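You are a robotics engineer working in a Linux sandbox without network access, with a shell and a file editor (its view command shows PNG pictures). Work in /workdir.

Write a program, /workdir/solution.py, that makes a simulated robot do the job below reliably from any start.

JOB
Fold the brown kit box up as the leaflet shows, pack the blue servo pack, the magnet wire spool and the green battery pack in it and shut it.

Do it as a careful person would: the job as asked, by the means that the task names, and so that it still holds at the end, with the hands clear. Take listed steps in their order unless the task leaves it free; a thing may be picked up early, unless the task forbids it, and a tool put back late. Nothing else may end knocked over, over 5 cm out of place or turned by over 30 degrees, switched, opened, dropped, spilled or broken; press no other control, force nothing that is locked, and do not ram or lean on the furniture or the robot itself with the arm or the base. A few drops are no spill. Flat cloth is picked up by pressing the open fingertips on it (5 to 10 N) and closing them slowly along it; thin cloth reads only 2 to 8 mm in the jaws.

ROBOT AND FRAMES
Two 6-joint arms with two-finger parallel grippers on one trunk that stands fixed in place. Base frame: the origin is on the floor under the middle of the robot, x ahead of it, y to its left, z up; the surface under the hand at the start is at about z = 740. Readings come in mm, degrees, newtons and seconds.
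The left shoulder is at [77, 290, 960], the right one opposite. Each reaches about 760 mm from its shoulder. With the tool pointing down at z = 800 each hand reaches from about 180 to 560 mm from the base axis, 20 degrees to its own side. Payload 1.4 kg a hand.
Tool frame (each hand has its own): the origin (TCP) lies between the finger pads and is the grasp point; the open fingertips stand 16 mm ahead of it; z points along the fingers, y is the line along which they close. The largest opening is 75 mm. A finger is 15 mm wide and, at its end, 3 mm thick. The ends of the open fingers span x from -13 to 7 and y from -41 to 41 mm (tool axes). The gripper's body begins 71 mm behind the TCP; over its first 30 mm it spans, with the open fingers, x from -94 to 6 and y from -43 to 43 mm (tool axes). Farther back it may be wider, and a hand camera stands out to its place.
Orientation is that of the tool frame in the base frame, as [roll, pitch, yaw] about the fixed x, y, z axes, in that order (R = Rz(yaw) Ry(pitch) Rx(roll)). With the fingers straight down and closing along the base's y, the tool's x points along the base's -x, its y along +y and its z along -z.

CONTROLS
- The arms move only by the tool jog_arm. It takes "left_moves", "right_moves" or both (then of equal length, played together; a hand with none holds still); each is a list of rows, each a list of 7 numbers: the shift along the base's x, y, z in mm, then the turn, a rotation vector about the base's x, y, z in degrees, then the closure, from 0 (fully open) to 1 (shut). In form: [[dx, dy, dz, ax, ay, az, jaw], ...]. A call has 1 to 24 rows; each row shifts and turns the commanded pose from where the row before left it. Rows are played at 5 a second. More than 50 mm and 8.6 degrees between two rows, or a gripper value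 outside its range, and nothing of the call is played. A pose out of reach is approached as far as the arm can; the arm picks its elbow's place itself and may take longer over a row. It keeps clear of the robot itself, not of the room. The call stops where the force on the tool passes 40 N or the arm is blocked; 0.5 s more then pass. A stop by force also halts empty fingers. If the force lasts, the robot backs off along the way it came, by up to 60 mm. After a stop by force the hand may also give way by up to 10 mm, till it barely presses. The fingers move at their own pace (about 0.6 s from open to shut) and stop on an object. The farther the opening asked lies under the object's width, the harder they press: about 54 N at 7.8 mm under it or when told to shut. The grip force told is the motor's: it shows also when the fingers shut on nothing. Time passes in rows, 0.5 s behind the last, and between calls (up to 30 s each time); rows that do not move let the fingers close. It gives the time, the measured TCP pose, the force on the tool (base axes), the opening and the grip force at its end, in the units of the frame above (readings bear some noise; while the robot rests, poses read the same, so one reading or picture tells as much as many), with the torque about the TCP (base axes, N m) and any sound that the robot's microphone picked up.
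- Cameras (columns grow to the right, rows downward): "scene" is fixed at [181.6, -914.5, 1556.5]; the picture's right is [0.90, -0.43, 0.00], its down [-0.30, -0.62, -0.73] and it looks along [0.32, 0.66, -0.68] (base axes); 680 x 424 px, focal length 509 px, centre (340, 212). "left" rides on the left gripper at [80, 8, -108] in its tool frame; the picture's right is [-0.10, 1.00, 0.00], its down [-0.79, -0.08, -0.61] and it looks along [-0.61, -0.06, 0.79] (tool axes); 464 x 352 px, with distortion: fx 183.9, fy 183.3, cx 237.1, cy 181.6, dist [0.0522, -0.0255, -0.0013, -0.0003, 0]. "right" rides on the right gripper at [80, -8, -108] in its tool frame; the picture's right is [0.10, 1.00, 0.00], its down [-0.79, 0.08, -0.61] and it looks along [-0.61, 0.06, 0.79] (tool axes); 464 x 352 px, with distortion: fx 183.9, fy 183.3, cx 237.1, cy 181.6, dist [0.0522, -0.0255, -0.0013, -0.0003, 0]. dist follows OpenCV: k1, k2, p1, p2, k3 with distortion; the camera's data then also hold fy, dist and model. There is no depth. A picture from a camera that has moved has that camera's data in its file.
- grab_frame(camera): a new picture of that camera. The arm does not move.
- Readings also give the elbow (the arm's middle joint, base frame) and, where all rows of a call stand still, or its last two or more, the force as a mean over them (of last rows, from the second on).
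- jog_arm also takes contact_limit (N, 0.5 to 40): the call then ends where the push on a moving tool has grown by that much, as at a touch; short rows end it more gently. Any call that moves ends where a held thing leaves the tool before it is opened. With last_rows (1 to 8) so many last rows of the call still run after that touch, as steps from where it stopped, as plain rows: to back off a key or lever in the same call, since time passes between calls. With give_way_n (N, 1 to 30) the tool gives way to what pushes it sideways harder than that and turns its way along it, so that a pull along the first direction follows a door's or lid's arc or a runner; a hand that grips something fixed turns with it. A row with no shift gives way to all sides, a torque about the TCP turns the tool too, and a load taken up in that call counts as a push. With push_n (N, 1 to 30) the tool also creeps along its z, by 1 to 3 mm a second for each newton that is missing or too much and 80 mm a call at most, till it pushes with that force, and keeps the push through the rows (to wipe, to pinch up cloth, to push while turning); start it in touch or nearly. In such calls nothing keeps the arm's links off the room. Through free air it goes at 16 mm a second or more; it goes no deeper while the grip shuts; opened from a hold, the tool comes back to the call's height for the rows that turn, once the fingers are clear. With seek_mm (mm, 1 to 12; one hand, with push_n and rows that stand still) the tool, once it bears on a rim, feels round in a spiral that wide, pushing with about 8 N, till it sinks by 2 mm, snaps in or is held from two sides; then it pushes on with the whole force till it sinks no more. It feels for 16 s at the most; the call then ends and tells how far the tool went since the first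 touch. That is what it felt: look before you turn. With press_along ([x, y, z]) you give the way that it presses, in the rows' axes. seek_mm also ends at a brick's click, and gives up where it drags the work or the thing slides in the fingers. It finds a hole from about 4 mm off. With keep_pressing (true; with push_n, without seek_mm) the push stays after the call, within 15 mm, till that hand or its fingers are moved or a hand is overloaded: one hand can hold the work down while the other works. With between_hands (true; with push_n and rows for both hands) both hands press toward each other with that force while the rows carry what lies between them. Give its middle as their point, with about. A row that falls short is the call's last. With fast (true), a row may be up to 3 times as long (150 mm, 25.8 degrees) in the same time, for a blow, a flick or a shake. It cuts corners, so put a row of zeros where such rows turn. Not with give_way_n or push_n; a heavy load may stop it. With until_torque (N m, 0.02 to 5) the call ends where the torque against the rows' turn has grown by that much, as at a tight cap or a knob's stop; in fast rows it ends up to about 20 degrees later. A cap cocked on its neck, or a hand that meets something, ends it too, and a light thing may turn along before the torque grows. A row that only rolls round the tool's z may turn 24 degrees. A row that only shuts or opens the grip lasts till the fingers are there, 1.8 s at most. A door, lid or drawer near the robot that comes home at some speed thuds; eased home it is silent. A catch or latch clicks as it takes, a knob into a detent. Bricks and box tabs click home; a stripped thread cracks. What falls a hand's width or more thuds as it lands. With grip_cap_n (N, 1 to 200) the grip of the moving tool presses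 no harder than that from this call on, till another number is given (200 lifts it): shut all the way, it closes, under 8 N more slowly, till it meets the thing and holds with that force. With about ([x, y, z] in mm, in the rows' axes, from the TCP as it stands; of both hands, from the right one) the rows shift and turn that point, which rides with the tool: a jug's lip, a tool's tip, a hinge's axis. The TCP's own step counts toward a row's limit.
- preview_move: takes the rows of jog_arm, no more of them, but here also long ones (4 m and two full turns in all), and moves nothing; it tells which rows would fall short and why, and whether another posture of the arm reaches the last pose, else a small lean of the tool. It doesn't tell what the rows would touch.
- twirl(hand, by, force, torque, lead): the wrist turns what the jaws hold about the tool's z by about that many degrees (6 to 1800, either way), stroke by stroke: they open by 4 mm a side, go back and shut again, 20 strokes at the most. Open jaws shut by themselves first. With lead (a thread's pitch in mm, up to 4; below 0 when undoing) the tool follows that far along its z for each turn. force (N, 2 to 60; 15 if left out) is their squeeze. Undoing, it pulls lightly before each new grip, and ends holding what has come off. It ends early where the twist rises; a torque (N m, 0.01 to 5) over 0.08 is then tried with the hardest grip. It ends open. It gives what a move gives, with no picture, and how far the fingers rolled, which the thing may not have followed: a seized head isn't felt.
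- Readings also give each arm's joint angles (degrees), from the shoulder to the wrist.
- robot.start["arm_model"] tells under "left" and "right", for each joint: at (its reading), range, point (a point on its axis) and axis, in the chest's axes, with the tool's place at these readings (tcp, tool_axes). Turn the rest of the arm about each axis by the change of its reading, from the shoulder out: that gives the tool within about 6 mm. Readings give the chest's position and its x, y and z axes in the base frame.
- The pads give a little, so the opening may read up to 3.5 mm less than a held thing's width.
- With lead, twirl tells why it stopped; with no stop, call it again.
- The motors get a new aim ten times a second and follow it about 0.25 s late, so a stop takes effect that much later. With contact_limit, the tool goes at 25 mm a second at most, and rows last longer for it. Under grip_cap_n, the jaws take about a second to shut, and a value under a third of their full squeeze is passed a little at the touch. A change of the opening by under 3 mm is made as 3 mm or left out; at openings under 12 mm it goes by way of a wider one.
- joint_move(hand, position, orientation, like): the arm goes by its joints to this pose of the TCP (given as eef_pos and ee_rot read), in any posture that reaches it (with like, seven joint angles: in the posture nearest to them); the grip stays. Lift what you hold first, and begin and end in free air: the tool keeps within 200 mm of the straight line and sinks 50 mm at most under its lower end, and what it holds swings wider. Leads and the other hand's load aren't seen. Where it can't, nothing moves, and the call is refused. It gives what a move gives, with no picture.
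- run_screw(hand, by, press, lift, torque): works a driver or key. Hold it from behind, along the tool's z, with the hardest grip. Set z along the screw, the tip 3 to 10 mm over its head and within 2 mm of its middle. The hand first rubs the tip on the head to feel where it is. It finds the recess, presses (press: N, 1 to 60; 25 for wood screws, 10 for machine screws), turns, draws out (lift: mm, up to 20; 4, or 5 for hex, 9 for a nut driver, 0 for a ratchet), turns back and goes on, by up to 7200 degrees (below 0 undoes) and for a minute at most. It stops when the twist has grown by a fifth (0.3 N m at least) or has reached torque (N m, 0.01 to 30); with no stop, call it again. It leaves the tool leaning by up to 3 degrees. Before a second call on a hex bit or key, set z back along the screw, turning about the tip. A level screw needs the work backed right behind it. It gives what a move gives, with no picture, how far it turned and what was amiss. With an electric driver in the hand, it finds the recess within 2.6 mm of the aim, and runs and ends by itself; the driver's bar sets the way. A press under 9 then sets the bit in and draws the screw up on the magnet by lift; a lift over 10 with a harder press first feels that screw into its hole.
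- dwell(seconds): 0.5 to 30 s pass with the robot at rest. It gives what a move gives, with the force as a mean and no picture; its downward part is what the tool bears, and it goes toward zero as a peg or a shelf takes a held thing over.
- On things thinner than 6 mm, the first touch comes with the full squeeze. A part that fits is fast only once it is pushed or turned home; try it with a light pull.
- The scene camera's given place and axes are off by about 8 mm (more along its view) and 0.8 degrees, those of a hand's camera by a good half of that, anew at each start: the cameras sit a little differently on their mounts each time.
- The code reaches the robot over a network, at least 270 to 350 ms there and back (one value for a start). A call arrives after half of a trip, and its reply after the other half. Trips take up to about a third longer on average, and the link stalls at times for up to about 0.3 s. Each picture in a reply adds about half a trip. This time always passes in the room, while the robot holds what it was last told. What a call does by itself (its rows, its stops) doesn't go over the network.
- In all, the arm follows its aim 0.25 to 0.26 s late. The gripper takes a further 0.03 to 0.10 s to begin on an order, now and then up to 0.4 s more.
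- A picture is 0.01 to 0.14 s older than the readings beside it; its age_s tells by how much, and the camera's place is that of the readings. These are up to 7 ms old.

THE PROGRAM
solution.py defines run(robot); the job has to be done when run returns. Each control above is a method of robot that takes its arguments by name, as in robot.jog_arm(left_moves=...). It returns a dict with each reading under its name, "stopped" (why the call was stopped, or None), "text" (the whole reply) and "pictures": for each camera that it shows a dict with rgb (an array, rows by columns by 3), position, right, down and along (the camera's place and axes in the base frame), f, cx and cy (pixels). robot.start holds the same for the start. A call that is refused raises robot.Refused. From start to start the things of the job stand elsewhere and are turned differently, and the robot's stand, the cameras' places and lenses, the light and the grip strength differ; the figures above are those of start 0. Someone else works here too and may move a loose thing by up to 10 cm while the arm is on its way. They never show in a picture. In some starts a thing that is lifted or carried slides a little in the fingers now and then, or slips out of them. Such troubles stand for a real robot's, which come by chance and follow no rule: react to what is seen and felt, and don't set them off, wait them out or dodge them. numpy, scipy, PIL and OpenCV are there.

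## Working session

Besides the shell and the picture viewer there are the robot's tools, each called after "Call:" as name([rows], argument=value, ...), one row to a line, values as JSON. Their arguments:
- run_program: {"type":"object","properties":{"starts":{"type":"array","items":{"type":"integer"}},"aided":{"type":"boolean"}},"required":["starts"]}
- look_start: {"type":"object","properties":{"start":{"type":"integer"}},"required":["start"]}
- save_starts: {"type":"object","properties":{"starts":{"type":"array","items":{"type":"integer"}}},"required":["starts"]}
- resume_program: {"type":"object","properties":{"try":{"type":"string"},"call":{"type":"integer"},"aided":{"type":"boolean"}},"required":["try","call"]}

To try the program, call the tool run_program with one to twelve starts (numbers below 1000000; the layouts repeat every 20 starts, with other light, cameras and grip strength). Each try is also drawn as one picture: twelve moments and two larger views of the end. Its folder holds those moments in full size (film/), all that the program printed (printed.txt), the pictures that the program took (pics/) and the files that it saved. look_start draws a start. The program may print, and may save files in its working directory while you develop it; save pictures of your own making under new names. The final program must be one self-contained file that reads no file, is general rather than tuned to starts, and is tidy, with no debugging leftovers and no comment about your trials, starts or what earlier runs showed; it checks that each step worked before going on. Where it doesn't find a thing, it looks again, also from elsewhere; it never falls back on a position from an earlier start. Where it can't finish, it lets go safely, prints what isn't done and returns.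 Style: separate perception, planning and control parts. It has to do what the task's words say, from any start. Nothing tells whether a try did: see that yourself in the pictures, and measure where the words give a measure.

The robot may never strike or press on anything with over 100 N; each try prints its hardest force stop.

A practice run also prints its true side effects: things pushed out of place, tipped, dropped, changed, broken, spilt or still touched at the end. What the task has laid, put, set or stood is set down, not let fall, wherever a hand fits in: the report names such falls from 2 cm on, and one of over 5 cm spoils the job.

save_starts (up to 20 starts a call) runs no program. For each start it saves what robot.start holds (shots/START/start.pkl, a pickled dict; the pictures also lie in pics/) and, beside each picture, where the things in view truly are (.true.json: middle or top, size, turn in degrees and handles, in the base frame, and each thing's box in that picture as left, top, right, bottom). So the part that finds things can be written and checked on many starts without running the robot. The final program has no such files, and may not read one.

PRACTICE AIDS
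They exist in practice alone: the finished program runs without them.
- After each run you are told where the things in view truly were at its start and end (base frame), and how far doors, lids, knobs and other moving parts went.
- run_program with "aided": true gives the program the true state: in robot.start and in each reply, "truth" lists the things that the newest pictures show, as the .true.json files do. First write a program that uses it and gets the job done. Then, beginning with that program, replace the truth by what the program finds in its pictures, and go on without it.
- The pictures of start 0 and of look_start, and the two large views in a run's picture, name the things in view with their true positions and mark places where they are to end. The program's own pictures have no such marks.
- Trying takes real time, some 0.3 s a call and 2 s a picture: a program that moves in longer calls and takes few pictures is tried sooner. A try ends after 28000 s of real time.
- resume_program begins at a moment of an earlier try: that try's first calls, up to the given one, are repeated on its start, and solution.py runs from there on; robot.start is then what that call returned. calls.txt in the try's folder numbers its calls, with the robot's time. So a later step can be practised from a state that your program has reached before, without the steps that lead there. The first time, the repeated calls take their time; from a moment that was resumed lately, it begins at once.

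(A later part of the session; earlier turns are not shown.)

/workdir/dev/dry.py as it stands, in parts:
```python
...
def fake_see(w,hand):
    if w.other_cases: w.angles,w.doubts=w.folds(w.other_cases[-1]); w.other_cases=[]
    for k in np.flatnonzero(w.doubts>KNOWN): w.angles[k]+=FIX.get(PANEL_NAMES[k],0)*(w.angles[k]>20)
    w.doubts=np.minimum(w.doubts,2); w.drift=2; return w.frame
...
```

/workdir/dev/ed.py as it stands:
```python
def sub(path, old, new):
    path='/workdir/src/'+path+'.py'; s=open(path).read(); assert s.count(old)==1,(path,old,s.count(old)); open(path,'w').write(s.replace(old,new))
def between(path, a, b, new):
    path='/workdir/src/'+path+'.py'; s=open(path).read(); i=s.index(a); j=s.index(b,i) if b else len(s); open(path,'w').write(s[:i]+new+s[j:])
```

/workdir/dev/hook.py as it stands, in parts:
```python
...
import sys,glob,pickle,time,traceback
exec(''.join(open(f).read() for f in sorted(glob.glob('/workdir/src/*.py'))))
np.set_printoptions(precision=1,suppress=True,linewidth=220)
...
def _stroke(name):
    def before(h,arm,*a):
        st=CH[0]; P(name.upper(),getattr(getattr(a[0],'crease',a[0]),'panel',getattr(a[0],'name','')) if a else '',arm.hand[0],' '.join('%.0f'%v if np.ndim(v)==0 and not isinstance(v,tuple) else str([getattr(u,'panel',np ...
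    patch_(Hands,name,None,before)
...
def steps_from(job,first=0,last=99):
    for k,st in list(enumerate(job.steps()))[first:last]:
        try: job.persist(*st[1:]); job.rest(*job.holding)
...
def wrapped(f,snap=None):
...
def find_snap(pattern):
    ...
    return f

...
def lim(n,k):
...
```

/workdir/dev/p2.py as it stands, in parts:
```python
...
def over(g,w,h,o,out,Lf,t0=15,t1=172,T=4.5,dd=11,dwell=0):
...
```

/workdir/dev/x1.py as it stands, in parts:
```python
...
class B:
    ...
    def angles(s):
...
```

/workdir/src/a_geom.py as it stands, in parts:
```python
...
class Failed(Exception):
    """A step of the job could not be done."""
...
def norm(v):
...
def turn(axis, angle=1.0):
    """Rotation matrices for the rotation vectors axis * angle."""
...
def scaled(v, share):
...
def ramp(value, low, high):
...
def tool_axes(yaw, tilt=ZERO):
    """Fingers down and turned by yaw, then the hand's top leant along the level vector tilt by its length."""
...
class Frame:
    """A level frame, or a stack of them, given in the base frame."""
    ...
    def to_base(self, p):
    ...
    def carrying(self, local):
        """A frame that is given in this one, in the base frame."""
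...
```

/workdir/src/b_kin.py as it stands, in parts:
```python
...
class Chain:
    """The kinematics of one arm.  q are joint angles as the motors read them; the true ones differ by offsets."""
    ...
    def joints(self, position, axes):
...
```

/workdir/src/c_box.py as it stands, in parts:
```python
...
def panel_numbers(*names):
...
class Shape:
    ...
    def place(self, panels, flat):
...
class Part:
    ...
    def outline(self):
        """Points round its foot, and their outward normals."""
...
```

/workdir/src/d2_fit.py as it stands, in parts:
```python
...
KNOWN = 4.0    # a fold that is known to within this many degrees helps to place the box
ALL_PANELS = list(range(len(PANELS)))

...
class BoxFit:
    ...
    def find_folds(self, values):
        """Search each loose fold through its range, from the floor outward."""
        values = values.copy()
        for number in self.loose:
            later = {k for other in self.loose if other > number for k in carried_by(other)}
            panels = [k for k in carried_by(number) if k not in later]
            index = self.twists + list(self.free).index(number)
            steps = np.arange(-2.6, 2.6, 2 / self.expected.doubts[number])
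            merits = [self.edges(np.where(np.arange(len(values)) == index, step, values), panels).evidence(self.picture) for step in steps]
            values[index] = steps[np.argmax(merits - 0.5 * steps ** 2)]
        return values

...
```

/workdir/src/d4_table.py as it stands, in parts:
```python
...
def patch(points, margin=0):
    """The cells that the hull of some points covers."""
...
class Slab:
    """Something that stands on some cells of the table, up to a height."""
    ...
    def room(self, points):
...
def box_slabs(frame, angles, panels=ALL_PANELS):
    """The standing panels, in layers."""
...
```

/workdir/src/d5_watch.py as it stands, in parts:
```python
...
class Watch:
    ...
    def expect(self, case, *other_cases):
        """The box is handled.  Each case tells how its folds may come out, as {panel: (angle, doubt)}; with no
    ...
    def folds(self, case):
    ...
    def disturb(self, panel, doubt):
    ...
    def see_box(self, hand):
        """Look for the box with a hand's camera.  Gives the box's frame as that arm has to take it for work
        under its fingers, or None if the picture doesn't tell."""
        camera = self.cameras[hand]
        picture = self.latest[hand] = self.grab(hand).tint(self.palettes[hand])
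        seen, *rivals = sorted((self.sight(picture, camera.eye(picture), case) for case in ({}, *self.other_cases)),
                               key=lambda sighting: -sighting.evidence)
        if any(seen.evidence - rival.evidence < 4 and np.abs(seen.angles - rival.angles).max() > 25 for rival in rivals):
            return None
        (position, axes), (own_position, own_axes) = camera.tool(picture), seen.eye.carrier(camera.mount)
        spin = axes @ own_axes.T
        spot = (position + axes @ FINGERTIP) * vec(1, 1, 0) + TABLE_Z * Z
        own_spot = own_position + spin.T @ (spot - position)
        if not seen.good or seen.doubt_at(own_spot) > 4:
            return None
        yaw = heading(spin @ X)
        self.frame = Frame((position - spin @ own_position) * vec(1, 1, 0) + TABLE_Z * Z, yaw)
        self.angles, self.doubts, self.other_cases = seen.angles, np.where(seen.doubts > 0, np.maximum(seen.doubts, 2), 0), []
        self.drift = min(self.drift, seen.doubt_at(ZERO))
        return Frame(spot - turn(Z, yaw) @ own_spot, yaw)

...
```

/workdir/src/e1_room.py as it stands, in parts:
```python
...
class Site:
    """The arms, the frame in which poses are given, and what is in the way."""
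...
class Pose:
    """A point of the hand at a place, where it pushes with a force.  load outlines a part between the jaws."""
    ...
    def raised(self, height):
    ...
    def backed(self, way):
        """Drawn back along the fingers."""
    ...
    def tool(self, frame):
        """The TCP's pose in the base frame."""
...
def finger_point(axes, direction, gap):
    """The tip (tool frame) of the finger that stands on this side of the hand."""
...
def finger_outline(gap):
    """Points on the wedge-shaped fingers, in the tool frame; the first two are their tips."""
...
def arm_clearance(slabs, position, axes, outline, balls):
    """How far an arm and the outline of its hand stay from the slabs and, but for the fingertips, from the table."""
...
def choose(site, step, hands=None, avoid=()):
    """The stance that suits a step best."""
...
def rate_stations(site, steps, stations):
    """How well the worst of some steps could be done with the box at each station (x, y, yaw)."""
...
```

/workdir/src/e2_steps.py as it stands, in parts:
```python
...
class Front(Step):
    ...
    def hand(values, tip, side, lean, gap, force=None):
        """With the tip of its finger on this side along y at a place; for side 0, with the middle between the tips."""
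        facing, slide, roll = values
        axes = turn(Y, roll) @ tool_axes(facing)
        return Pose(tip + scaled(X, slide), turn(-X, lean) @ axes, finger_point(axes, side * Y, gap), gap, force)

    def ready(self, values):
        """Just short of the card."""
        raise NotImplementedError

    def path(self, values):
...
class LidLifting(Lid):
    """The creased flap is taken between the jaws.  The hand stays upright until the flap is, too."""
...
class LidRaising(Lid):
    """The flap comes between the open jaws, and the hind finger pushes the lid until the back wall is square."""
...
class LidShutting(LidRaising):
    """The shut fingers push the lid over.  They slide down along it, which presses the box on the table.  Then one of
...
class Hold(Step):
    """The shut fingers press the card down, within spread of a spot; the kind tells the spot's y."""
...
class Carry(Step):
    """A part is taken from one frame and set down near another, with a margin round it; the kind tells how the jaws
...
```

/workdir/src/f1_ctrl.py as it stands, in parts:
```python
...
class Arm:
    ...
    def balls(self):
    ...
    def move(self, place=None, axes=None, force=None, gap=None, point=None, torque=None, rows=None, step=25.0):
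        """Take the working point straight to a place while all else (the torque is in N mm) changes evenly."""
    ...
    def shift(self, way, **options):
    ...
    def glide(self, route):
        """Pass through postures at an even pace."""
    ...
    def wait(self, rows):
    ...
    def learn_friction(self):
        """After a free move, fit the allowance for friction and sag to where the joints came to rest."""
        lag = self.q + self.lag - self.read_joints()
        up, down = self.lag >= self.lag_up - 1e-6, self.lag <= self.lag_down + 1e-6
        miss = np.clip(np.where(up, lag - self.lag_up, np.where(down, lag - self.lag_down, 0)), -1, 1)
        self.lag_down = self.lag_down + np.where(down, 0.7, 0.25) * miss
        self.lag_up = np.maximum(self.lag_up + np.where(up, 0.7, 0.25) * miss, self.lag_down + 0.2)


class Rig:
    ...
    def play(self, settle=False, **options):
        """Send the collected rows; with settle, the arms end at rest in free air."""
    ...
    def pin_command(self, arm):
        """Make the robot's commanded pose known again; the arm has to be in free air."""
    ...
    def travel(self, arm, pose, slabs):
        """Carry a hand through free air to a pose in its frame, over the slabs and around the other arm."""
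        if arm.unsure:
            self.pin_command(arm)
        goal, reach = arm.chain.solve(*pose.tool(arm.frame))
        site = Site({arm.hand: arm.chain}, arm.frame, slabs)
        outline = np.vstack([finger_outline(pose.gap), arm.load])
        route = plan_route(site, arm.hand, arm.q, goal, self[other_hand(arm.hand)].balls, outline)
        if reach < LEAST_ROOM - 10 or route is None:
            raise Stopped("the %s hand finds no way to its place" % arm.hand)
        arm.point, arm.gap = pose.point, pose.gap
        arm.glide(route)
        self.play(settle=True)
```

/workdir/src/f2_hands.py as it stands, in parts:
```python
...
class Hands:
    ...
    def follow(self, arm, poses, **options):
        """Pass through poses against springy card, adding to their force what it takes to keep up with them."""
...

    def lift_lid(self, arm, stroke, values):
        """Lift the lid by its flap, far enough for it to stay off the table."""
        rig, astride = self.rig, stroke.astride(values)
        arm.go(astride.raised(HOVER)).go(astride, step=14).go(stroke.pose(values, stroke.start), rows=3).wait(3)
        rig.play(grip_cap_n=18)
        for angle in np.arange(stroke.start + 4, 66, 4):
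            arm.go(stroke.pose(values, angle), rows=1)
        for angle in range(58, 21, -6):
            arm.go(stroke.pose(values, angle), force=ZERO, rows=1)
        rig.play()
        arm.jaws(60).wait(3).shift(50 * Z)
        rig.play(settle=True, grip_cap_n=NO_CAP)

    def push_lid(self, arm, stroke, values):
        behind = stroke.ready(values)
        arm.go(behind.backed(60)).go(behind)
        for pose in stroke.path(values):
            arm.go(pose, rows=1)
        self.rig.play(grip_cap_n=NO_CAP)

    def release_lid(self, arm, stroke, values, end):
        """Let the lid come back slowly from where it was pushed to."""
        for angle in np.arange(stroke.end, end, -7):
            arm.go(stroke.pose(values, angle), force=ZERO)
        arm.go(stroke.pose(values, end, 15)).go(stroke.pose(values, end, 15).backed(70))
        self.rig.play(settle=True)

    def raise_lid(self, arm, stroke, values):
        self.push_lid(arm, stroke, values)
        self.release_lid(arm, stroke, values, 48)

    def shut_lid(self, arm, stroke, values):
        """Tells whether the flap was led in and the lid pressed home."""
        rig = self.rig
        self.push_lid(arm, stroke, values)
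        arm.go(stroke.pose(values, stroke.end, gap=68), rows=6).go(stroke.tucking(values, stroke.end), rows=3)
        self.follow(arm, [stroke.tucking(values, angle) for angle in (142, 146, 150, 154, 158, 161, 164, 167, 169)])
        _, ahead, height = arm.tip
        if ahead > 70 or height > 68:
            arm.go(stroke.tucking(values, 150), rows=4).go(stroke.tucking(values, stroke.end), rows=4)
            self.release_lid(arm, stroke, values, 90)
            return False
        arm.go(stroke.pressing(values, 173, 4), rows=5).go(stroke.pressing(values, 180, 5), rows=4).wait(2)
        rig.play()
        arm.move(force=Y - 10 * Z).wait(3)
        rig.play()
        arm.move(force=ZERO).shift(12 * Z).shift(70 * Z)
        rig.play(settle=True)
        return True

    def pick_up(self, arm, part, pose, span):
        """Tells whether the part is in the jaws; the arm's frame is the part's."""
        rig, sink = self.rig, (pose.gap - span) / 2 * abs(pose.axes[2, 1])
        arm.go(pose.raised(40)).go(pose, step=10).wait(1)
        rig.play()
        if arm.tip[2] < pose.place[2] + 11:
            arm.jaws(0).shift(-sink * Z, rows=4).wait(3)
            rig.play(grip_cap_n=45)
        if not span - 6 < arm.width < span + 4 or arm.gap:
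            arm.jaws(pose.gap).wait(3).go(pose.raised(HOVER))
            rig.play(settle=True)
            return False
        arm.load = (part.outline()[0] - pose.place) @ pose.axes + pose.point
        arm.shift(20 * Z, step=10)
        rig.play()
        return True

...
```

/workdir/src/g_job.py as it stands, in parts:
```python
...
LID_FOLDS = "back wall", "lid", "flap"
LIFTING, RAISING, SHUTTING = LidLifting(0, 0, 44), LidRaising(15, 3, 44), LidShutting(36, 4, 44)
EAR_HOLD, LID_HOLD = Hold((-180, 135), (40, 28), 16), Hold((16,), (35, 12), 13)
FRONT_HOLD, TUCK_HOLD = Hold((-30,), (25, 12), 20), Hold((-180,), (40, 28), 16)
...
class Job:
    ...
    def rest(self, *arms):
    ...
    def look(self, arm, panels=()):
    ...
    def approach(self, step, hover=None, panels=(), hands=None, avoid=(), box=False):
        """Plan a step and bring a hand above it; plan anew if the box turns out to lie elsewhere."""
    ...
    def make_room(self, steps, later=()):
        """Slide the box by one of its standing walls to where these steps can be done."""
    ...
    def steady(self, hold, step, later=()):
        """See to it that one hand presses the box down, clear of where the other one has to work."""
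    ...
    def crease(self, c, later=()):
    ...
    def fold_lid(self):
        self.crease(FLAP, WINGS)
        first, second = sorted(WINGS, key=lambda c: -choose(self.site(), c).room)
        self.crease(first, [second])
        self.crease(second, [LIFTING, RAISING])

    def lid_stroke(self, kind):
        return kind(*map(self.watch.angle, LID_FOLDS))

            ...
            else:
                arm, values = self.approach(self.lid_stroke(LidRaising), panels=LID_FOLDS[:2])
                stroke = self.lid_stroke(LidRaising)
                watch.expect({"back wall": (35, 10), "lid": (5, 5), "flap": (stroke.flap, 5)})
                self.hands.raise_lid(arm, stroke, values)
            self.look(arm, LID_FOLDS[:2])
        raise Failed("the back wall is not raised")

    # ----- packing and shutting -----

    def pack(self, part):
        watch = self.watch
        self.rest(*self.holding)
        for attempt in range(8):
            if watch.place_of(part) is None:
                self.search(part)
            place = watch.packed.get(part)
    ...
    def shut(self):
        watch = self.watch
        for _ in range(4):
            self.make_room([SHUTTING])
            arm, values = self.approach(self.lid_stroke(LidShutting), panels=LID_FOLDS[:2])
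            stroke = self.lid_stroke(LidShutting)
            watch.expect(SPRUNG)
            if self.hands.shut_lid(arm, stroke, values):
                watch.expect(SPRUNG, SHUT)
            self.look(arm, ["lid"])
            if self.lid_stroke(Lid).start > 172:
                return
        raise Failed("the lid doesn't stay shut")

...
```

```bash
cd /workdir; cat > /tmp/e3.py <<'EOF'
exec(open('/workdir/dev/ed.py').read())
sub('d2_fit','''            steps = np.arange(-2.6, 2.6, 2 / self.expected.doubts[number])
''','''            angle, doubt = self.expected.angles[number], self.expected.doubts[number]
            steps = np.arange(-2.6, np.clip((STEEPEST - angle) / doubt, 0, 2.6), 2 / doubt)
''')
sub('d2_fit','''ALL_PANELS = list''','''STEEPEST = 102.0    # no fold comes to rest beyond this
ALL_PANELS = list''')
sub('d5_watch','''        self.angles, self.doubts, self.other_cases = seen.angles, np.where(seen.doubts > 0, np.maximum(seen.doubts, 2), 0), []
''','''        self.angles, self.other_cases = np.minimum(seen.angles, STEEPEST), []
        self.doubts = np.where(seen.doubts > 0, np.maximum(seen.doubts, 2), 0)
''')
sub('f1_ctrl','''        """After a free move, fit the allowance for friction and sag to where the joints came to rest."""
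''','''        """After a free move, fit the allowance for friction and sag to where the joints came to rest.  A greater miss
        than they can cause means that the robot's command isn't what it is taken to be."""
        self.unsure = norm(self.tip - self.goal) > SHORTFALL_LIMIT
        if self.unsure:
            return
''')
sub('f1_ctrl','''        arm.glide(route)
        self.play(settle=True)
''','''        arm.glide(route)
        self.play(settle=True)
        if arm.unsure:
            self.pin_command(arm)
            arm.glide(goal)
            self.play(settle=True)
''')
EOF
python /tmp/e3.py; cat > /tmp/h.py <<'EOF'
import glob
exec(''.join(open(f).read() for f in sorted(glob.glob('/workdir/src/*.py'))))
np.set_printoptions(precision=0,suppress=True,linewidth=200)
chains={h:Chain(h) for h in HANDS}
A=dict(zip(PANEL_NAMES,[0,90,86,93,12,3,44,90,90,85,97,90,90,85,97])); ang=vec(*A.values())
@dataclass(frozen=True)
class Astride(Step):
    kinds: tuple=field()
    force: float=13
    ranges=((-10,20,40,3),(-28,0,28,4))
    def poses(s,kind,y,lean):
        side,facing=kind
        axes=turn(Y,-side*3)@turn(-X,lean)@tool_axes(facing)
        p=Pose(side*58*X+scaled(Y,y)+CARD*Z,axes,finger_point(axes,-side*X,52),52,-s.force*Z)
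        return [p.raised(HOVER),p]
AS=Astride(tuple((s,f) for s in(1,-1) for f in(90,-90)))
for st in [(290,43,23),(300,0,0),(330,-70,5),(350,0,0),(380,-30,0),(400,40,-10),(320,40,-15),(360,50,15),(420,-60,10)]:
    f=Frame(vec(st[0],st[1],740),st[2]); site=Site(chains,f,[]); box=Site(chains,f,box_slabs(f,ang))
    r=[choose(site,s) for s in (RAISING,LIFTING,SHUTTING)]; balls=np.vstack([r[0].balls,r[1].balls])
    out=[]
    for hold in (LID_HOLD,AS):
        h=choose(box,hold,['left'],balls); p=hold.poses(*h.values)[1]; pos,ax=p.tool(f); q=chains['left'].joints(pos,ax)
        c=arm_clearance(box.slabs,pos,ax,finger_outline(p.gap),chains['left'].balls(q))
        r2=choose(site,RAISING,['right'],h.balls)
        out.append('%s room %.0f c%.0f then %.0f'%([np.round(v) if not isinstance(v,tuple) else v for v in h.values],h.room,c,r2.room))
    print(st,[round(x.room) for x in r],*[o.replace('np.float64','') for o in out],sep=' | ')
EOF
python /tmp/h.py
```

```text
(290, 43, 23) | [24, 24, 18] | [np.int64(16), (16.0), (1.0), (-3.0), (13.0), (18.0)] room 7 c-3 then 24 | [(1, -90), (40.0), (28.0)] room -11 c-8 then 23
(300, 0, 0) | [24, 23, 16] | [np.int64(16), (26.0), (3.0), (-1.0), (9.0), (17.0)] room 6 c-3 then 23 | [(1, 90), (40.0), (28.0)] room 4 c-4 then 24
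(330, -70, 5) | [24, 24, 23] | [np.int64(16), (-19.0), (1.0), (-142.0), (-4.0), (12.0)] room 7 c-3 then 13 | [(-1, -90), (26.0), (12.0)] room 9 c14 then 12
(350, 0, 0) | [24, 19, -2] | [np.int64(16), (22.0), (-4.0), (-2.0), (8.0), (16.0)] room 9 c2 then 15 | [(-1, -90), (12.0), (15.0)] room 7 c15 then 14
(380, -30, 0) | [24, 21, 5] | [np.int64(16), (22.0), (-4.0), (-3.0), (9.0), (16.0)] room 7 c1 then 14 | [(-1, -90), (11.0), (15.0)] room 5 c15 then 14
(400, 40, -10) | [24, 3, -49] | [np.int64(16), (7.0), (1.0), (15.0), (-14.0), (16.0)] room 5 c-3 then 6 | [(-1, 90), (7.0), (14.0)] room 10 c-1 then 24
(320, 40, -15) | [24, 12, -30] | [np.int64(16), (-12.0), (1.0), (-78.0), (-28.0), (15.0)] room 13 c0 then 18 | [(1, 90), (11.0), (10.0)] room 8 c-2 then 14
(360, 50, 15) | [24, 13, -21] | [np.int64(16), (-0.0), (-2.0), (-170.0), (-17.0), (16.0)] room 9 c-1 then 24 | [(-1, -90), (19.0), (16.0)] room 12 c14 then 14
(420, -60, 10) | [15, 23, -9] | [np.int64(16), (25.0), (-8.0), (-8.0), (5.0), (15.0)] room 8 c-2 then 8 | [(1, -90), (20.0), (28.0)] room 19 c4 then 15
```

```bash
cd /workdir; cp -r src old/src_c16b; cat > /tmp/e4.py <<'EOF'
exec(open('/workdir/dev/ed.py').read())
between('e2_steps','@dataclass(frozen=True)\nclass Lid(Step):','@dataclass(frozen=True)\nclass Hold','''@dataclass(frozen=True)
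class Lid(Step):
    """The shut fingers raise the back wall, the lid and its flap, which rest at these angles.  They lean so that the
    flap rides up on them, and later slide down along the lid, which presses the box on the table.  The angle of a
    pose is the sum of the first two folds."""
    wall: float
    lid: float
    flap: float
    hands, ranges, end = ("right",), ((-35, 0, 35, 4),), 106.0

    @property
    def start(self):
        return self.wall + self.lid

    @staticmethod
    def radial(angle):
        return vec(0, -cos(angle), sin(angle))

    @staticmethod
    def normal(angle):
        return vec(0, sin(angle), cos(angle))

    def corner(self, angle):
        """The flap's crease.  The lid's own crease takes more of the turn once it has been bent."""
        wall = min(self.wall + np.interp(self.lid, (8, 30), (0.86, 0.64)) * (angle - self.start), 90)
        return vec(0, -74.5, CARD / 2) + 49.2 * self.radial(wall) + 139 * self.radial(angle)

    @staticmethod
    def hand(values, tip, side, lean, gap, force=None):
        """With the tip of its finger on this side along y at a place."""
        facing, slide = values
        axes = turn(-X, lean) @ tool_axes(facing)
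        return Pose(tip + scaled(X, slide), axes, finger_point(axes, side * Y, gap), gap, force)

    def pushing(self, values, angle, clear=0.0, gap=0.0):
        slope, overlap = max(angle, 65), np.interp(angle, (6, 30, 55, 120), (0, 15, 20, 46))
        tip = self.corner(angle) - overlap * self.radial(slope) - (CARD + clear) * self.normal(slope)
        return self.hand(values, np.maximum(tip, (0, -np.inf, 4)), -1, -45, gap, 1.5 * self.normal(slope) * (clear == 0))

    def ready(self, values):
        return self.pushing(values, self.start, 32)

    def path(self, values):
        return [self.pushing(values, angle) for angle in np.linspace(self.start, self.end, int((self.end - self.start) / 4) + 2)]

    def poses(self, *values):
        return [self.ready(values).backed(65).raised(self.corner(self.start)[2] + 60), self.ready(values), self.pushing(values, self.end)]


class Shutting(Lid):
    """The lid is pushed right over.  Then one finger holds it, and the other one bends the flap and leads it in behind
    the front wall."""
    end = 138.0

    def tucking(self, values, angle):
        """A fingertip on each side of the flap's crease.  The back wall is drawn back a little to make room."""
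        flap = np.interp(angle, (self.end, 150, 158, 162), (self.flap, 78, 93, 95))
        corner = self.corner(angle) - 10 * ramp(angle, 146, 160) * Y
        fore = corner + 27 * self.radial(angle + flap) - CARD / 2 * self.normal(angle + flap)
        span = fore - (corner - 46 * self.radial(angle) - CARD / 2 * self.normal(angle))
        return self.hand(values, fore, 1, np.degrees(np.arctan2(-span[2], span[1])), norm(span), -2 * Z)

    def pressing(self, values, angle, force):
        tip = self.corner(angle) - 40 * self.radial(angle) - CARD / 2 * self.normal(angle)
        return self.hand(values, tip, -1, -8, 60, -force * Z)

    def poses(self, *values):
        return [*super().poses(*values), self.pushing(values, 100), self.tucking(values, 168), self.pressing(values, 180, 10)]


''')
between('f2_hands','    def lift_lid','    def pick_up','''    def push_lid(self, arm, stroke, values):
        arm.go(stroke.ready(values), step=15)
        for pose in stroke.path(values):
            arm.go(pose, step=14)
        self.rig.play(grip_cap_n=NO_CAP)

    def release_lid(self, arm, stroke, values, end):
        """Let the lid come back slowly from where it was pushed to."""
        for angle in np.arange(stroke.end, end, -7):
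            arm.go(stroke.pushing(values, angle), force=ZERO)
        clear = stroke.pushing(values, end, 20)
        arm.go(clear).go(clear.backed(70))
        self.rig.play(settle=True)

    def raise_lid(self, arm, stroke, values):
        self.push_lid(arm, stroke, values)
        self.release_lid(arm, stroke, values, 46)

    def shut_lid(self, arm, stroke, values):
        """Tells whether the flap was led in and the lid pressed home."""
        rig = self.rig
        self.push_lid(arm, stroke, values)
        arm.go(stroke.pushing(values, stroke.end, gap=68), rows=6).go(stroke.tucking(values, stroke.end), rows=3)
        self.follow(arm, [stroke.tucking(values, angle) for angle in (142, 146, 150, 154, 158, 161, 164, 167, 169)])
        _, ahead, height = arm.tip
        if ahead > 70 or height > 68:
            arm.go(stroke.tucking(values, 150), rows=4).go(stroke.tucking(values, stroke.end), rows=4)
            self.release_lid(arm, stroke, values, 90)
            return False
        arm.go(stroke.pressing(values, 173, 4), rows=5).go(stroke.pressing(values, 180, 5), rows=4).wait(2)
        rig.play()
        arm.move(force=Y - 10 * Z).wait(3)
        rig.play()
        arm.move(force=ZERO).shift(12 * Z).shift(70 * Z)
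        rig.play(settle=True)
        return True

''')
sub('g_job','LIFTING, RAISING, SHUTTING = LidLifting(0, 0, 44), LidRaising(15, 3, 44), LidShutting(36, 4, 44)','OPENING, SHUTTING = Lid(0, 0, 40), Shutting(36, 4, 40)')
sub('g_job','self.crease(second, [LIFTING, RAISING])','self.crease(second, [OPENING])')
between('g_job','    def lid_stroke','    # ----- packing','''    def lid_stroke(self, kind=Lid):
        return kind(*map(self.watch.angle, LID_FOLDS))

    def raise_back_wall(self):
        for _ in range(5):
            planned = self.lid_stroke()
            if planned.start > 32:
                return self.make_room([SHUTTING])
            self.make_room([planned], [SHUTTING])
            self.steady(LID_HOLD, planned)
            arm, values = self.approach(planned, panels=LID_FOLDS[:2])
            stroke = self.lid_stroke()
            self.watch.expect({"back wall": (36, 8), "lid": (4, 4), "flap": (stroke.flap, 6)},
                              {"back wall": (stroke.wall, 8), "lid": (stroke.lid, 4), "flap": (stroke.flap, 9)})
            self.hands.raise_lid(arm, stroke, values)
            self.look(arm, LID_FOLDS[:2])
        raise Failed("the back wall is not raised")

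''')
sub('g_job','''self.approach(self.lid_stroke(LidShutting), panels=LID_FOLDS[:2])
            stroke = self.lid_stroke(LidShutting)''','''self.approach(self.lid_stroke(Shutting), panels=LID_FOLDS[:2])
            stroke = self.lid_stroke(Shutting)''')
sub('g_job','self.lid_stroke(Lid).start > 172','self.lid_stroke().start > 172')
sub('g_job','Hold((16,), (35, 12), 13)','Hold((10,), (35, 14), 13)')
EOF
python /tmp/e4.py; sed -i 's/OPENING/RAISING/g' src/g_job.py; sed -i "s/r=\[choose(site,s) for s in (RAISING,LIFTING,SHUTTING)\]; balls=np.vstack(\[r\[0\].balls,r\[1\].balls\])/r=[choose(site,s) for s in (RAISING,SHUTTING)]; balls=r[0].balls/; s/for hold in (LID_HOLD,AS)/for hold in (LID_HOLD,)/; s/90,86,93,12,3,44/90,86,93,0,0,44/" /tmp/h.py; cat >> /tmp/h.py <<'EOF'
for step in (RAISING,SHUTTING):
  for yaw in (-15,0,15,30):
    print(type(step).__name__,'yaw',yaw)
    for x in range(280,441,32):
        print('  ',x,rate_stations(Site(chains,BASE,[]),[step],vec(*[(x,y,yaw) for y in range(-130,161,29)])))
EOF
python /tmp/h.py
```

```text
(290, 43, 23) | [16, -7] | [np.int64(10), (7.0), (1.0), (1.0), (3.0), (12.0)] room 21 c6 then 16
(300, 0, 0) | [24, 16] | [np.int64(10), (29.0), (-5.0), (21.0), (-8.0), (9.0)] room 21 c6 then 24
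(330, -70, 5) | [19, -7] | [np.int64(10), (27.0), (2.0), (15.0), (-11.0), (10.0)] room 24 c9 then 19
(350, 0, 0) | [24, -2] | [np.int64(10), (18.0), (-9.0), (29.0), (-7.0), (9.0)] room 19 c4 then 23
(380, -30, 0) | [24, 5] | [np.int64(10), (30.0), (-7.0), (37.0), (-11.0), (8.0)] room 22 c5 then 23
(400, 40, -10) | [24, -49] | [np.int64(10), (14.0), (-4.0), (35.0), (-7.0), (6.0)] room 18 c6 then 19
(320, 40, -15) | [-6, -30] | [np.int64(10), (-23.0), (12.0), (-94.0), (-12.0), (20.0)] room 18 c11 then -6
(360, 50, 15) | [20, -21] | [np.int64(10), (-0.0), (1.0), (3.0), (4.0), (10.0)] room 24 c9 then 20
(420, -60, 10) | [-41, -59] | [np.int64(10), (13.0), (-3.0), (30.0), (2.0), (7.0)] room 12 c0 then -41
Lid yaw -15
   280 [-29. -29. -29. -29. -29. -29. -29. -29. -29. -29. -29.]
   312 [-18. -18. -18. -18. -18. -18. -18. -18. -18. -18. -18.]
   344 [14. 14. 14. 14. 14. 14. 14. 14. 14. 14. 14.]
   376 [24. 24. 24. 24. 24. 24. 24. 24. 24. 24. 24.]
   408 [24. 24. 24. 24. 24. 24. 24. 24. 24. 24. 24.]
   440 [24. 24. 24. 24. 24. 24. 24. 24. 24. 24. 24.]
Lid yaw 0
   280 [13. 22. 24. 24. 24. 24. 24. 24. 24. 24. 24.]
   312 [ 9. 20. 24. 24. 24. 24. 24. 24. 24. 24. 24.]
   344 [ 3. 15. 24. 24. 24. 24. 24. 24. 24. 24. 24.]
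   376 [-4.  8. 20. 24. 24. 24. 24. 24. 24. 24. 24.]
   408 [-15.  -0.  12.  22.  24.  24.  24.  24.  24.  24.  24.]
   440 [-38. -13.   2.  15.  23.  24.  24.  24.  24.  24.  24.]
Lid yaw 15
   280 [-19.  -7.   3.  13.  22.  24.  24.  24.  24.  24.  24.]
   312 [-36. -20.  -8.   3.  13.  21.  24.  24.  24.  24.  24.]
   344 [-54. -43. -23. -10.   1.  11.  20.  24.  24.  24.  24.]
   376 [-53. -50. -47. -32. -16.  -4.   7.  17.  22.  24.  24.]
   408 [-59. -52. -47. -42. -39. -35. -15.  -2.   9.  18.  21.]
   440 [-75. -71. -57. -48. -41. -36. -32. -27. -22. -17.  -4.]
Lid yaw 30
   280 [-45. -51. -55. -44. -30. -20. -11.  -4.   2.   8.  14.]
   312 [-61. -55. -54. -51. -48. -45. -42. -38. -26. -19. -14.]
   344 [-63. -61. -60. -55. -51. -47. -44. -40. -36. -33. -29.]
   376 [-64. -60. -62. -73. -73. -66. -61. -56. -54. -52. -52.]
   408 [-88. -74. -63. -71. -82. -92. -92. -88. -86. -84. -84.]
   440 [-115. -102.  -90.  -78.  -79.  -89.  -98. -108. -117. -116. -115.]
Shutting yaw -15
   280 [  2.   9.  15.  22.  15.   1. -25. -32. -36. -55. -82.]
   312 [  5.  12.  19.  18.   6. -13. -31. -34. -48. -65. -92.]
   344 [   6.   14.   20.    8.   -8.  -30.  -31.  -49.  -60.  -78. -104.]
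   376 [   7.   16.    9.   -6.  -28.  -30.  -45.  -68.  -66.  -91. -117.]
   408 [   7.    8.   -8.  -26.  -29.  -44.  -65.  -87.  -80. -105. -131.]
   440 [   4.  -16.  -25.  -29.  -46.  -66.  -86.  -95.  -96. -121. -146.]
Shutting yaw 0
   280 [-12.  -4.   4.  12.  20.   9. -11. -29. -36. -62. -83.]
   312 [-15.  -6.   2.  11.  16.  -0. -27. -30. -49. -75. -91.]
   344 [-19. -10.  -0.   9.   6. -19. -27. -40. -64. -89. -96.]
   376 [ -25.  -14.   -5.    5.  -10.  -25.  -33.  -57.  -81. -105.  -99.]
   408 [ -33.  -21.  -10.   -8.  -23.  -30.  -52.  -75.  -98. -118. -103.]
   440 [ -47.  -31.  -18.  -21.  -29.  -50.  -72.  -94. -115. -119. -115.]
Shutting yaw 15
   280 [-37. -28. -20. -12.  -3.   5.   6. -24. -28. -50. -77.]
   312 [-48. -37. -28. -19. -11.  -2.  -5. -23. -35. -62. -88.]
   344 [ -69.  -51.  -39.  -29.  -20.  -11.  -21.  -27.  -49.  -75. -101.]
   376 [ -72.  -70.  -61.  -45.  -33.  -23.  -22.  -40.  -64.  -89. -115.]
   408 [ -70.  -67.  -64.  -61.  -57.  -46.  -33.  -57.  -81. -105. -116.]
   440 [ -73.  -68.  -64.  -60.  -55.  -52.  -55.  -75.  -92. -103. -114.]
Shutting yaw 30
   280 [-82. -79. -62. -52. -44. -36. -30. -24. -21. -32. -60.]
   312 [-79. -77. -75. -72. -69. -65. -55. -47. -41. -43. -70.]
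   344 [-78. -75. -73. -70. -67. -63. -60. -56. -52. -55. -81.]
   376 [-89. -81. -77. -73. -69. -65. -62. -59. -56. -68. -94.]
   408 [-118. -109. -101.  -94.  -89.  -84.  -81.  -79.  -79.  -83. -108.]
   440 [-120. -120. -113. -106. -100. -104. -112. -110. -110. -110. -119.]
```

```bash
cd /workdir; cat > /tmp/e5.py <<'EOF'
exec(open('/workdir/dev/ed.py').read())
sub('e2_steps','''    hands, ranges, end = ("right",), ((-35, 0, 35, 4),), 106.0''','''    hands, ranges, end = ("right",), ((-35, 0, 35, 4), (-20, 0, 20, 8)), 106.0''')
sub('e2_steps','''        facing, slide = values
        axes = turn(-X, lean) @ tool_axes(facing)
        return Pose(tip + scaled(X, slide), axes, finger_point(axes, side * Y, gap), gap, force)

    def pushing(self, values, angle, clear=0.0, gap=0.0):
        slope, overlap = max(angle, 65), np.interp(angle, (6, 30, 55, 120), (0, 15, 20, 46))
''','''        facing, slide, roll = values
        axes = turn(-X, lean) @ turn(Y, roll) @ tool_axes(facing)
        return Pose(tip + scaled(X, slide), axes, finger_point(axes, side * Y, gap), gap, force)

    def pushing(self, values, angle, clear=0.0, gap=0.0):
        lean = np.interp(angle, (10, 35, 110, 138), (-45, -38, -36, -44))
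        slope, overlap = max(angle, 110 + lean), np.interp(angle, (6, 30, 55, 120), (0, 15, 20, 46))
''')
sub('e2_steps','(0, -np.inf, 4)), -1, -45, gap,','(0, -np.inf, 4)), -1, lean, gap,')
EOF
python /tmp/e5.py; python /tmp/h.py
```

```text
(290, 43, 23) | [24, 24] | [np.int64(10), (15.0), (-4.0), (20.0), (5.0), (13.0)] room 12 c-0 then 21
(300, 0, 0) | [24, 24] | [np.int64(10), (20.0), (-9.0), (22.0), (-3.0), (14.0)] room 19 c4 then 23
(330, -70, 5) | [24, 24] | [np.int64(10), (27.0), (-5.0), (24.0), (-2.0), (11.0)] room 14 c1 then 20
(350, 0, 0) | [24, 24] | [np.int64(10), (27.0), (-6.0), (22.0), (-6.0), (12.0)] room 18 c3 then 24
(380, -30, 0) | [24, 24] | [np.int64(10), (20.0), (-12.0), (26.0), (-2.0), (14.0)] room 18 c3 then 21
(400, 40, -10) | [24, -15] | [np.int64(10), (16.0), (-5.0), (38.0), (-7.0), (8.0)] room 19 c3 then 21
(320, 40, -15) | [12, -11] | [np.int64(10), (-4.0), (7.0), (-115.0), (-10.0), (25.0)] room 14 c1 then 12
(360, 50, 15) | [24, 24] | [np.int64(10), (18.0), (-9.0), (21.0), (-1.0), (14.0)] room 19 c3 then 22
(420, -60, 10) | [24, 24] | [np.int64(10), (17.0), (-10.0), (15.0), (-2.0), (11.0)] room 21 c5 then 22
Lid yaw -15
   280 [-23. -23. -23. -23. -23. -23. -23. -23. -23. -23. -23.]
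   312 [-6. -6. -6. -6. -6. -6. -6. -6. -6. -6. -6.]
   344 [7. 7. 7. 7. 7. 7. 7. 7. 7. 7. 7.]
   376 [23. 23. 23. 23. 23. 23. 23. 23. 23. 23. 23.]
   408 [24. 24. 24. 24. 24. 24. 24. 24. 24. 24. 24.]
   440 [24. 24. 24. 24. 24. 24. 24. 24. 24. 24. 24.]
Lid yaw 0
   280 [ 8. 15. 23. 23. 23. 23. 23. 23. 23. 23. 23.]
   312 [21. 22. 24. 24. 24. 24. 24. 24. 24. 24. 24.]
   344 [20. 22. 24. 24. 24. 24. 24. 24. 24. 24. 24.]
   376 [20. 22. 22. 24. 24. 24. 24. 24. 24. 24. 24.]
   408 [18. 20. 22. 24. 24. 24. 24. 24. 24. 24. 24.]
   440 [16. 20. 22. 22. 24. 24. 24. 24. 24. 24. 24.]
Lid yaw 15
   280 [ 8. 16. 20. 22. 24. 24. 24. 24. 24. 24. 24.]
   312 [ 2. 16. 17. 20. 22. 24. 24. 24. 24. 24. 24.]
   344 [-7.  9. 16. 20. 20. 22. 22. 24. 24. 24. 24.]
   376 [-23.  -1.  15.  16.  20.  20.  22.  22.  24.  24.  24.]
   408 [-39. -25.   2.  16.  16.  20.  20.  22.  22.  22.  22.]
   440 [-39. -31. -26.   2.  16.  16.  20.  20.  20.  20.  20.]
Lid yaw 30
   280 [-46. -22.  -6.   7.  16.  16.  20.  20.  22.  22.  22.]
   312 [-53. -50. -28.  -9.   6.  16.  16.  20.  20.  20.  20.]
   344 [-52. -48. -44. -40. -20.  -0.  14.  16.  16.  18.  20.]
   376 [-64. -61. -48. -37. -32. -27. -21.  -4.  11.  16.  16.]
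   408 [-67. -69. -76. -64. -53. -43. -35. -27. -21. -16. -13.]
   440 [-82. -79. -79. -86. -83. -74. -66. -59. -53. -48. -45.]
Shutting yaw -15
   280 [ 18.  22.  22.  22.  20.   6. -12. -31. -32. -48. -77.]
   312 [ 22.  22.  24.  22.  17.   4. -29. -32. -33. -56. -84.]
   344 [ 22.  24.  22.  20.  14.  -8. -28. -31. -38. -65. -92.]
   376 [  22.   22.   20.   16.    3.  -24.  -31.  -32.  -49.  -75. -103.]
   408 [  22.   20.   18.   11.  -20.  -26.  -49.  -41.  -61.  -88. -114.]
   440 [  20.   19.   15.  -16.  -24.  -46.  -65.  -49.  -75. -101. -127.]
Shutting yaw 0
   280 [ 11.  17.  22.  23.  23.  16.   2. -22. -26. -47. -41.]
   312 [ 16.  18.  22.  23.  22.  16.  -0. -22. -32. -58. -47.]
   344 [ 16.  20.  22.  22.  20.  16.  -1. -19. -45. -66. -54.]
   376 [ 16.  20.  22.  20.  20.  15. -14. -33. -58. -71. -63.]
   408 [ 16.  20.  21.  20.  16. -10. -25. -49. -74. -75. -73.]
   440 [ 16.  20.  20.  16.   3. -19. -42. -66. -90. -79. -85.]
Shutting yaw 15
   280 [ -1.   7.  12.  15.  19.  18.  15.  -1. -18. -26. -53.]
   312 [  1.   3.  13.  16.  19.  22.  16.   4. -12. -34. -62.]
   344 [ -3.   8.  16.  16.  20.  20.  20.   8. -18. -45. -72.]
   376 [ -9.   3.  15.  16.  18.  20.  16.  -5. -31. -57. -83.]
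   408 [-21.  -5.   8.  16.  16.  19.   5. -20. -45. -71. -96.]
   440 [ -45.  -24.   -5.    9.   16.   11.  -12.  -36.  -61.  -86. -111.]
Shutting yaw 30
   280 [-25. -14.  -4.  -5.   4.   8.   5.  10.  -1.  -8. -26.]
   312 [-38. -24. -13.  -2.   2.   0.   8.  16.  10. -10. -32.]
   344 [-61. -50. -28. -15.  -4.   6.  16.  16.  12. -15. -42.]
   376 [-59. -54. -50. -46. -28. -12.  -1.   8.   0. -26. -53.]
   408 [-63. -51. -48. -43. -38. -33. -28. -23. -17. -39. -65.]
   440 [-91. -79. -69. -60. -53. -46. -41. -37. -35. -53. -79.]
```

```bash
cd /workdir; grep -n "snapshot" runs/071_start12/out.txt; sed -n 98,104p runs/071_start12/out.txt | cut -c1-160; cat > solution.py <<'EOF'
exec(open('/workdir/dev/hook.py').read())
VERBOSE={'shut_lid','raise_lid','pick_up','set_down'}
WATCHED=['back wall','lid','flap','far wing','near wing','far back ear','near back ear']
lim('shut_lid',2); lim('raise_lid',2); lim('pick_up',8)
def resumed(job):
    a=job.rig['right']; a.lag_up,a.lag_down,a.unsure=JOINT_FRICTION.copy(),-JOINT_FRICTION,True
    job.watch.angles[panel_numbers('near wing','far wing')]=97; job.watch.disturb('flap',6)
    steps_from(job,5)
def run(robot):
    (wrapped(resumed,find_snap('071_start*/snap_4.pkl')) if robot.start.get('time_s',0)>5 else wrapped(steps_from))(robot)
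EOF
python dev/dry.py "[12]" & python dev/dry.py "[9]"; wait; grep -n "RAISE_LID" -B6 -A40 /tmp/dry/12/out.txt | cut -c1-120 | tail -60
```

```text
14:241/564 == snapshot 3
98:404/925 == snapshot 4
129:444/1048 == snapshot 5
141:456/1075 == snapshot 6
160:475/1120 == snapshot 7
171:485/1141 == snapshot 8
216:545/1297 == snapshot 9
404/925 == snapshot 4
404/925 station (317,229,11) -> (281,37,24) -31>24 2s
406/932  see l m0.92/76 (316,229,11) z-0 T(323,232,12) 
406/932 TOW  l ['far side', (90.0), 180] -0 0 room 24
410/946  see l m0.93/101 (279,38,24) z+3 T(289,42,25) 
412/951  see l m0.93/79 (280,38,24) z+1 T(289,42,25) 
412/951 PRESS_DOWN  l 16 22 8 13 11 14 room 4
12 (364,74,-0) 9>17 | (348,58,-16) -14>14 | (378,93,-7) -12>23 | (283,106,30) -83>22 | FAILED raising the back wall enough | FAILED packing the blue servo pack the blue servo pack is not in the box | FAILED packing the magnet wire spool enough | FAILED packing the green battery pack enough | (334,52,18) -1>20 | STOP ('there is no room for the hand',) | STOP ('there is no room for the hand',) | STOP ('there is no room for the hand',) | STOP ('there is no room for the hand',) | FAILED shutting the lid there is no room for the hand | end  cpu 50  t=412/1111
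9 (403,83,-9) -5>23 | (404,86,18) 5>16 | (359,65,5) -46>24 | (436,45,-13) -37>8 | (387,91,2) -19>23 | (350,157,17) 9>16 | FAILED raising the back wall enough | PICK_UP blue servo pack l [0, 0] -11 -0 0 1 -0 1 room 6 44 | SET_DOWN  l [0, 0] -11 -0 0 1 -0 1 room 6 | (345,73,19) -66>16 | STOP ('there is no room for the hand',) | STOP ('there is no room for the hand',) | STOP ('there is no room for the hand',) | STOP ('there is no room for the hand',) | FAILED shutting the lid there is no room for the hand | end  cpu 62  t=494/1353
78-309/831 PINCH_UP far wing r 0 -1 -9 room 19
79-311/837   plant want 33 aim 25 got 35 n2 F[-1. -0.  0.]
80-315/850 == snapshot 4
81-315/850 station (378,93,-7) -> (283,106,30) -83>22 1s
82-317/858 TOW  l ['far side', (90.0), 180] -0 0 room 24
83-321/873 PRESS_DOWN  l 10 24 -5 18 0 13 room 15
84:323/878 RAISE_LID  r 0 9 -8 room 24
85-325/887     r g[  9. -50. 146.] e[-3.  5. -2.] F[-1.  0.  0.] w2/0 
86-325/887 RELEASE_LID  r 0 9 -8 room 24 46
87-326/891     r g[  -2. -267.  163.] e[-1. -1.  0.] F[-1.  0.  0.] w2/0 
88:327/893 RAISE_LID  r 0 9 -8 room 24
89-329/902     r g[  9. -50. 146.] e[-3.  6. -2.] F[-1.  0.  0.] w2/0 
90-329/902 RELEASE_LID  r 0 9 -8 room 24 46
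91-330/906     r g[  -2. -267.  163.] e[-0. -0.  0.] F[-1.  0.  0.] w2/0 
92-331/908 FAILED raising the back wall enough
93-331/908 LETGO
94-333/914 == snapshot 5
95-335/920 PICK_UP blue servo pack l [0, 0] -3 1 0 -12 4 1 room 24 44
96-336/923     l g[-4. -0.  4.] e[-1.  2. -2.] F[ 0. -1.  0.] w68/68 
97-337/925     l g[-4. -0.  4.] e[-1.  2. -2.] F[ 0. -1.  0.] w44/0 
98-338/926     l g[-4. -0. 24.] e[-1.  1.  0.] F[ 0. -1.  0.] w44/0 
99-339/928 SET_DOWN  l [0, 0] -3 1 0 -12 4 1 room 24
100-340/931     l g[-16.   4.   4.] e[  2.   8. -10.] F[ 0. -1.  0.] w2/53 
101-341/934     l g[-16.   4.  82.] e[-1.  1.  0.] F[ 0. -1.  0.] w53/53 
102-342/936 PICK_UP blue servo pack l [0, 0] 3 -1 -1 1 5 -4 room 24 44
103-343/938     l g[-3.  0.  4.] e[ 2.  1. -2.] F[ 0. -1.  0.] w68/68 
104-344/940     l g[-3.  0.  4.] e[ 2.  1. -2.] F[ 0. -1.  0.] w44/0 
105-345/942     l g[-3.  0. 24.] e[ 2. -0.  0.] F[ 0. -1.  0.] w44/0 
106-346/944 SET_DOWN  l [0, 0] 3 -1 -1 1 5 -4 room 24
107-347/947     l g[-2.  5.  4.] e[ 4.  7. -8.] F[ 0. -1.  0.] w2/53 
108-348/950     l g[-2.  5. 82.] e[1. 0. 0.] F[ 0. -1.  0.] w53/53 
109-350/957 PICK_UP blue servo pack l [180, 180] 10 0 1 7 -5 -8 room 24 44
110-351/959     l g[2. 0. 4.] e[ 0.  2. -2.] F[ 0. -1.  0.] w68/68 
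111-352/961     l g[2. 0. 4.] e[ 0.  2. -2.] F[ 0. -1.  0.] w44/0 
112-353/963     l g[ 2.  0. 24.] e[0. 1. 0.] F[ 0. -1.  0.] w44/0 
113-354/964 SET_DOWN  l [180, 180] 10 0 1 7 -5 -8 room 24
114-355/967     l g[10. -5.  4.] e[ 1.  7. -7.] F[ 0. -1.  0.] w2/53 
115-356/970     l g[10. -5. 82.] e[1. 0. 0.] F[ 0. -1.  0.] w53/53 
116-358/977 PICK_UP blue servo pack l [0, 0] -2 1 -2 4 -12 0 room 24 44
117-359/979     l g[-4.  0.  4.] e[-1.  1. -1.] F[ 0. -1.  0.] w68/68 
118-360/982     l g[-4.  0.  4.] e[-1.  1. -1.] F[ 0. -1.  0.] w44/0 
119-361/983     l g[-4.  0. 24.] e[-1.  0.  1.] F[ 0. -1.  0.] w44/0 
120-362/985 SET_DOWN  l [0, 0] -2 1 -2 4 -12 0 room 24
121-363/988     l g[  0. -12.   4.] e[ 2.  6. -6.] F[ 0. -1.  0.] w2/53 
122-364/991     l g[  0. -12.  82.] e[ 0. -0.  0.] F[ 0. -1.  0.] w53/53 
123-365/992 PICK_UP blue servo pack l [0, 0] 4 1 -0 13 -22 -5 room 24 44
124-366/994     l g[-3.  0.  5.] e[ 1.  2. -1.] F[ 0. -1.  0.] w68/68 
125-367/997     l g[-3.  0.  4.] e[ 1.  2. -1.] F[ 0. -1.  0.] w44/0 
126-368/998     l g[-3.  0. 24.] e[1. 0. 0.] F[ 0. -1.  0.] w44/0 
127-369/1000 SET_DOWN  l [0, 0] 4 1 -0 13 -22 -5 room 24
128-370/1003     l g[ 10. -22.   4.] e[ 1.  6. -6.] F[ 0. -1.  0.] w2/53 
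```

```bash
cd /workdir; sed -i 's/if w.other_cases: w.angles,w.doubts=w.folds(w.other_cases\[-1\]); w.other_cases=\[\]/if w.other_cases: w.angles,w.doubts=max(map(w.folds,({},*w.other_cases)),key=lambda c:c[0].sum()); w.other_cases=[]/' dev/dry.py; cat > /tmp/h2.py <<'EOF'
import glob,sys
exec(''.join(open(f).read() for f in sorted(glob.glob('/workdir/src/*.py'))))
np.set_printoptions(precision=0,suppress=True,linewidth=200)
chains={h:Chain(h) for h in HANDS}
ang=vec(0,90,86,93,36,4,44,90,90,85,97,90,90,85,97)
for yaw in eval(sys.argv[1]):
    print('yaw',yaw)
    for x in (280,300,330,380):
        row=[]
        for y in (-120,-60,0,50,100):
            f=Frame(vec(x,y,740),yaw); sh=rate_stations(Site(chains,BASE,[]),[SHUTTING],vec((x,y,yaw)))[0]
            if sh<8: row.append('%22s'%'.'); continue
            slabs=box_slabs(f,ang); out=[]
            for p in PARTS:
                b=f.carrying(p.berth); r=[]
                for hand in HANDS:
                    src=Frame(vec(480,200 if hand=='left' else -200,740),0)
                    across = ((0, 0), (0, 180))
                    r.append(choose(Site(chains,b,slabs),Carry(p,src,b,(4,4,60 if p.round else 6),0,across),[hand]).room)
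                out.append('%3.0f/%3.0f'%tuple(r)); slabs=slabs+[Slab(patch(b.to_base(p.outline()[0]),4),p.size[2]+CARD)]
            row.append(' '.join(out))
        print(x,' | '.join(row))
EOF
python /tmp/h2.py "(-20,-8)" > /tmp/o1 & python /tmp/h2.py "(5,18,30)" > /tmp/o2; wait; cat /tmp/o1 /tmp/o2
```

```text
yaw -20
280   4/  4  24/ 24  12/ 14 |   4/  4  24/ 24  12/ 14 |                      . |                      . |                      .
300   4/  4  24/ 24  13/ 14 |   4/  4  23/ 24  12/ 14 |                      . |                      . |                      .
330   3/  6  24/ 24  12/ 13 |   6/  5  24/ 24  14/ 12 |                      . |                      . |                      .
380   5/  5  23/ 21   4/ 15 |   4/  4  23/ 22  13/ 14 |                      . |                      . |                      .
yaw -8
280   6/  6  24/ 24  14/ 14 |   6/  6  24/ 24  14/ 13 |   6/  6  24/ 24  14/ 13 |                      . |                      .
300   5/  6  24/ 24  12/ 14 |   6/  6  24/ 24  14/ 14 |   6/  6  24/ 23  14/ 14 |                      . |                      .
330   5/  8  24/ 22  11/ 14 |   8/  8  23/ 22  13/ 12 |  10/  6  23/ 22  13/  8 |                      . |                      .
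380   7/  6  22/ 22   7/ 13 |   6/  6  23/ 20  14/ 15 |                      . |                      . |                      .
yaw 5
280  10/ 10  22/ 23  10/ 14 |  10/ 10  24/ 22  11/ 14 |  10/  9  24/ 21  11/ 10 |                      . |                      .
300  10/ 10  23/ 23  11/ 14 |  10/ 10  24/ 22  11/ 14 |  10/  7  24/ 20  11/  9 |                      . |                      .
330  10/ 11  22/ 23  13/ 10 |  11/ 10  23/ 22  10/ 14 |  11/ 10  23/ 23  11/ 13 |                      . |                      .
380   9/  6  23/  6  10/  7 |  10/ -1  24/ -1  10/ -1 |  10/  3  24/ 20  11/ -0 |                      . |                      .
yaw 18
280                      . |  16/  6  23/ 24  12/ 13 |  13/  7  23/ 23  12/  7 |   9/  8  22/ 22  14/ 13 |                      .
300                      . |  15/  7  24/ 23  12/ 12 |  11/  2  24/ 21  12/ 10 |   6/  6  20/ 22  14/ 12 |                      .
330                      . |  11/  4  23/ 18  14/ 10 |   9/  2  23/ 20  14/  6 |   6/  6  22/ 22  14/ 13 |                      .
380                      . |   7/-62  24/-56  14/-68 |   6/-68  24/-19  13/-68 |   6/-13  21/ 22  14/ -6 |                      .
yaw 30
280                      . |                      . |                      . |                      . |                      .
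300                      . |                      . |                      . |  17/ 10  23/ 23  15/ 16 |                      .
330                      . |                      . |                      . |  16/  8  23/ 19  13/ 15 |                      .
380                      . |                      . |                      . |                      . |                      .
```

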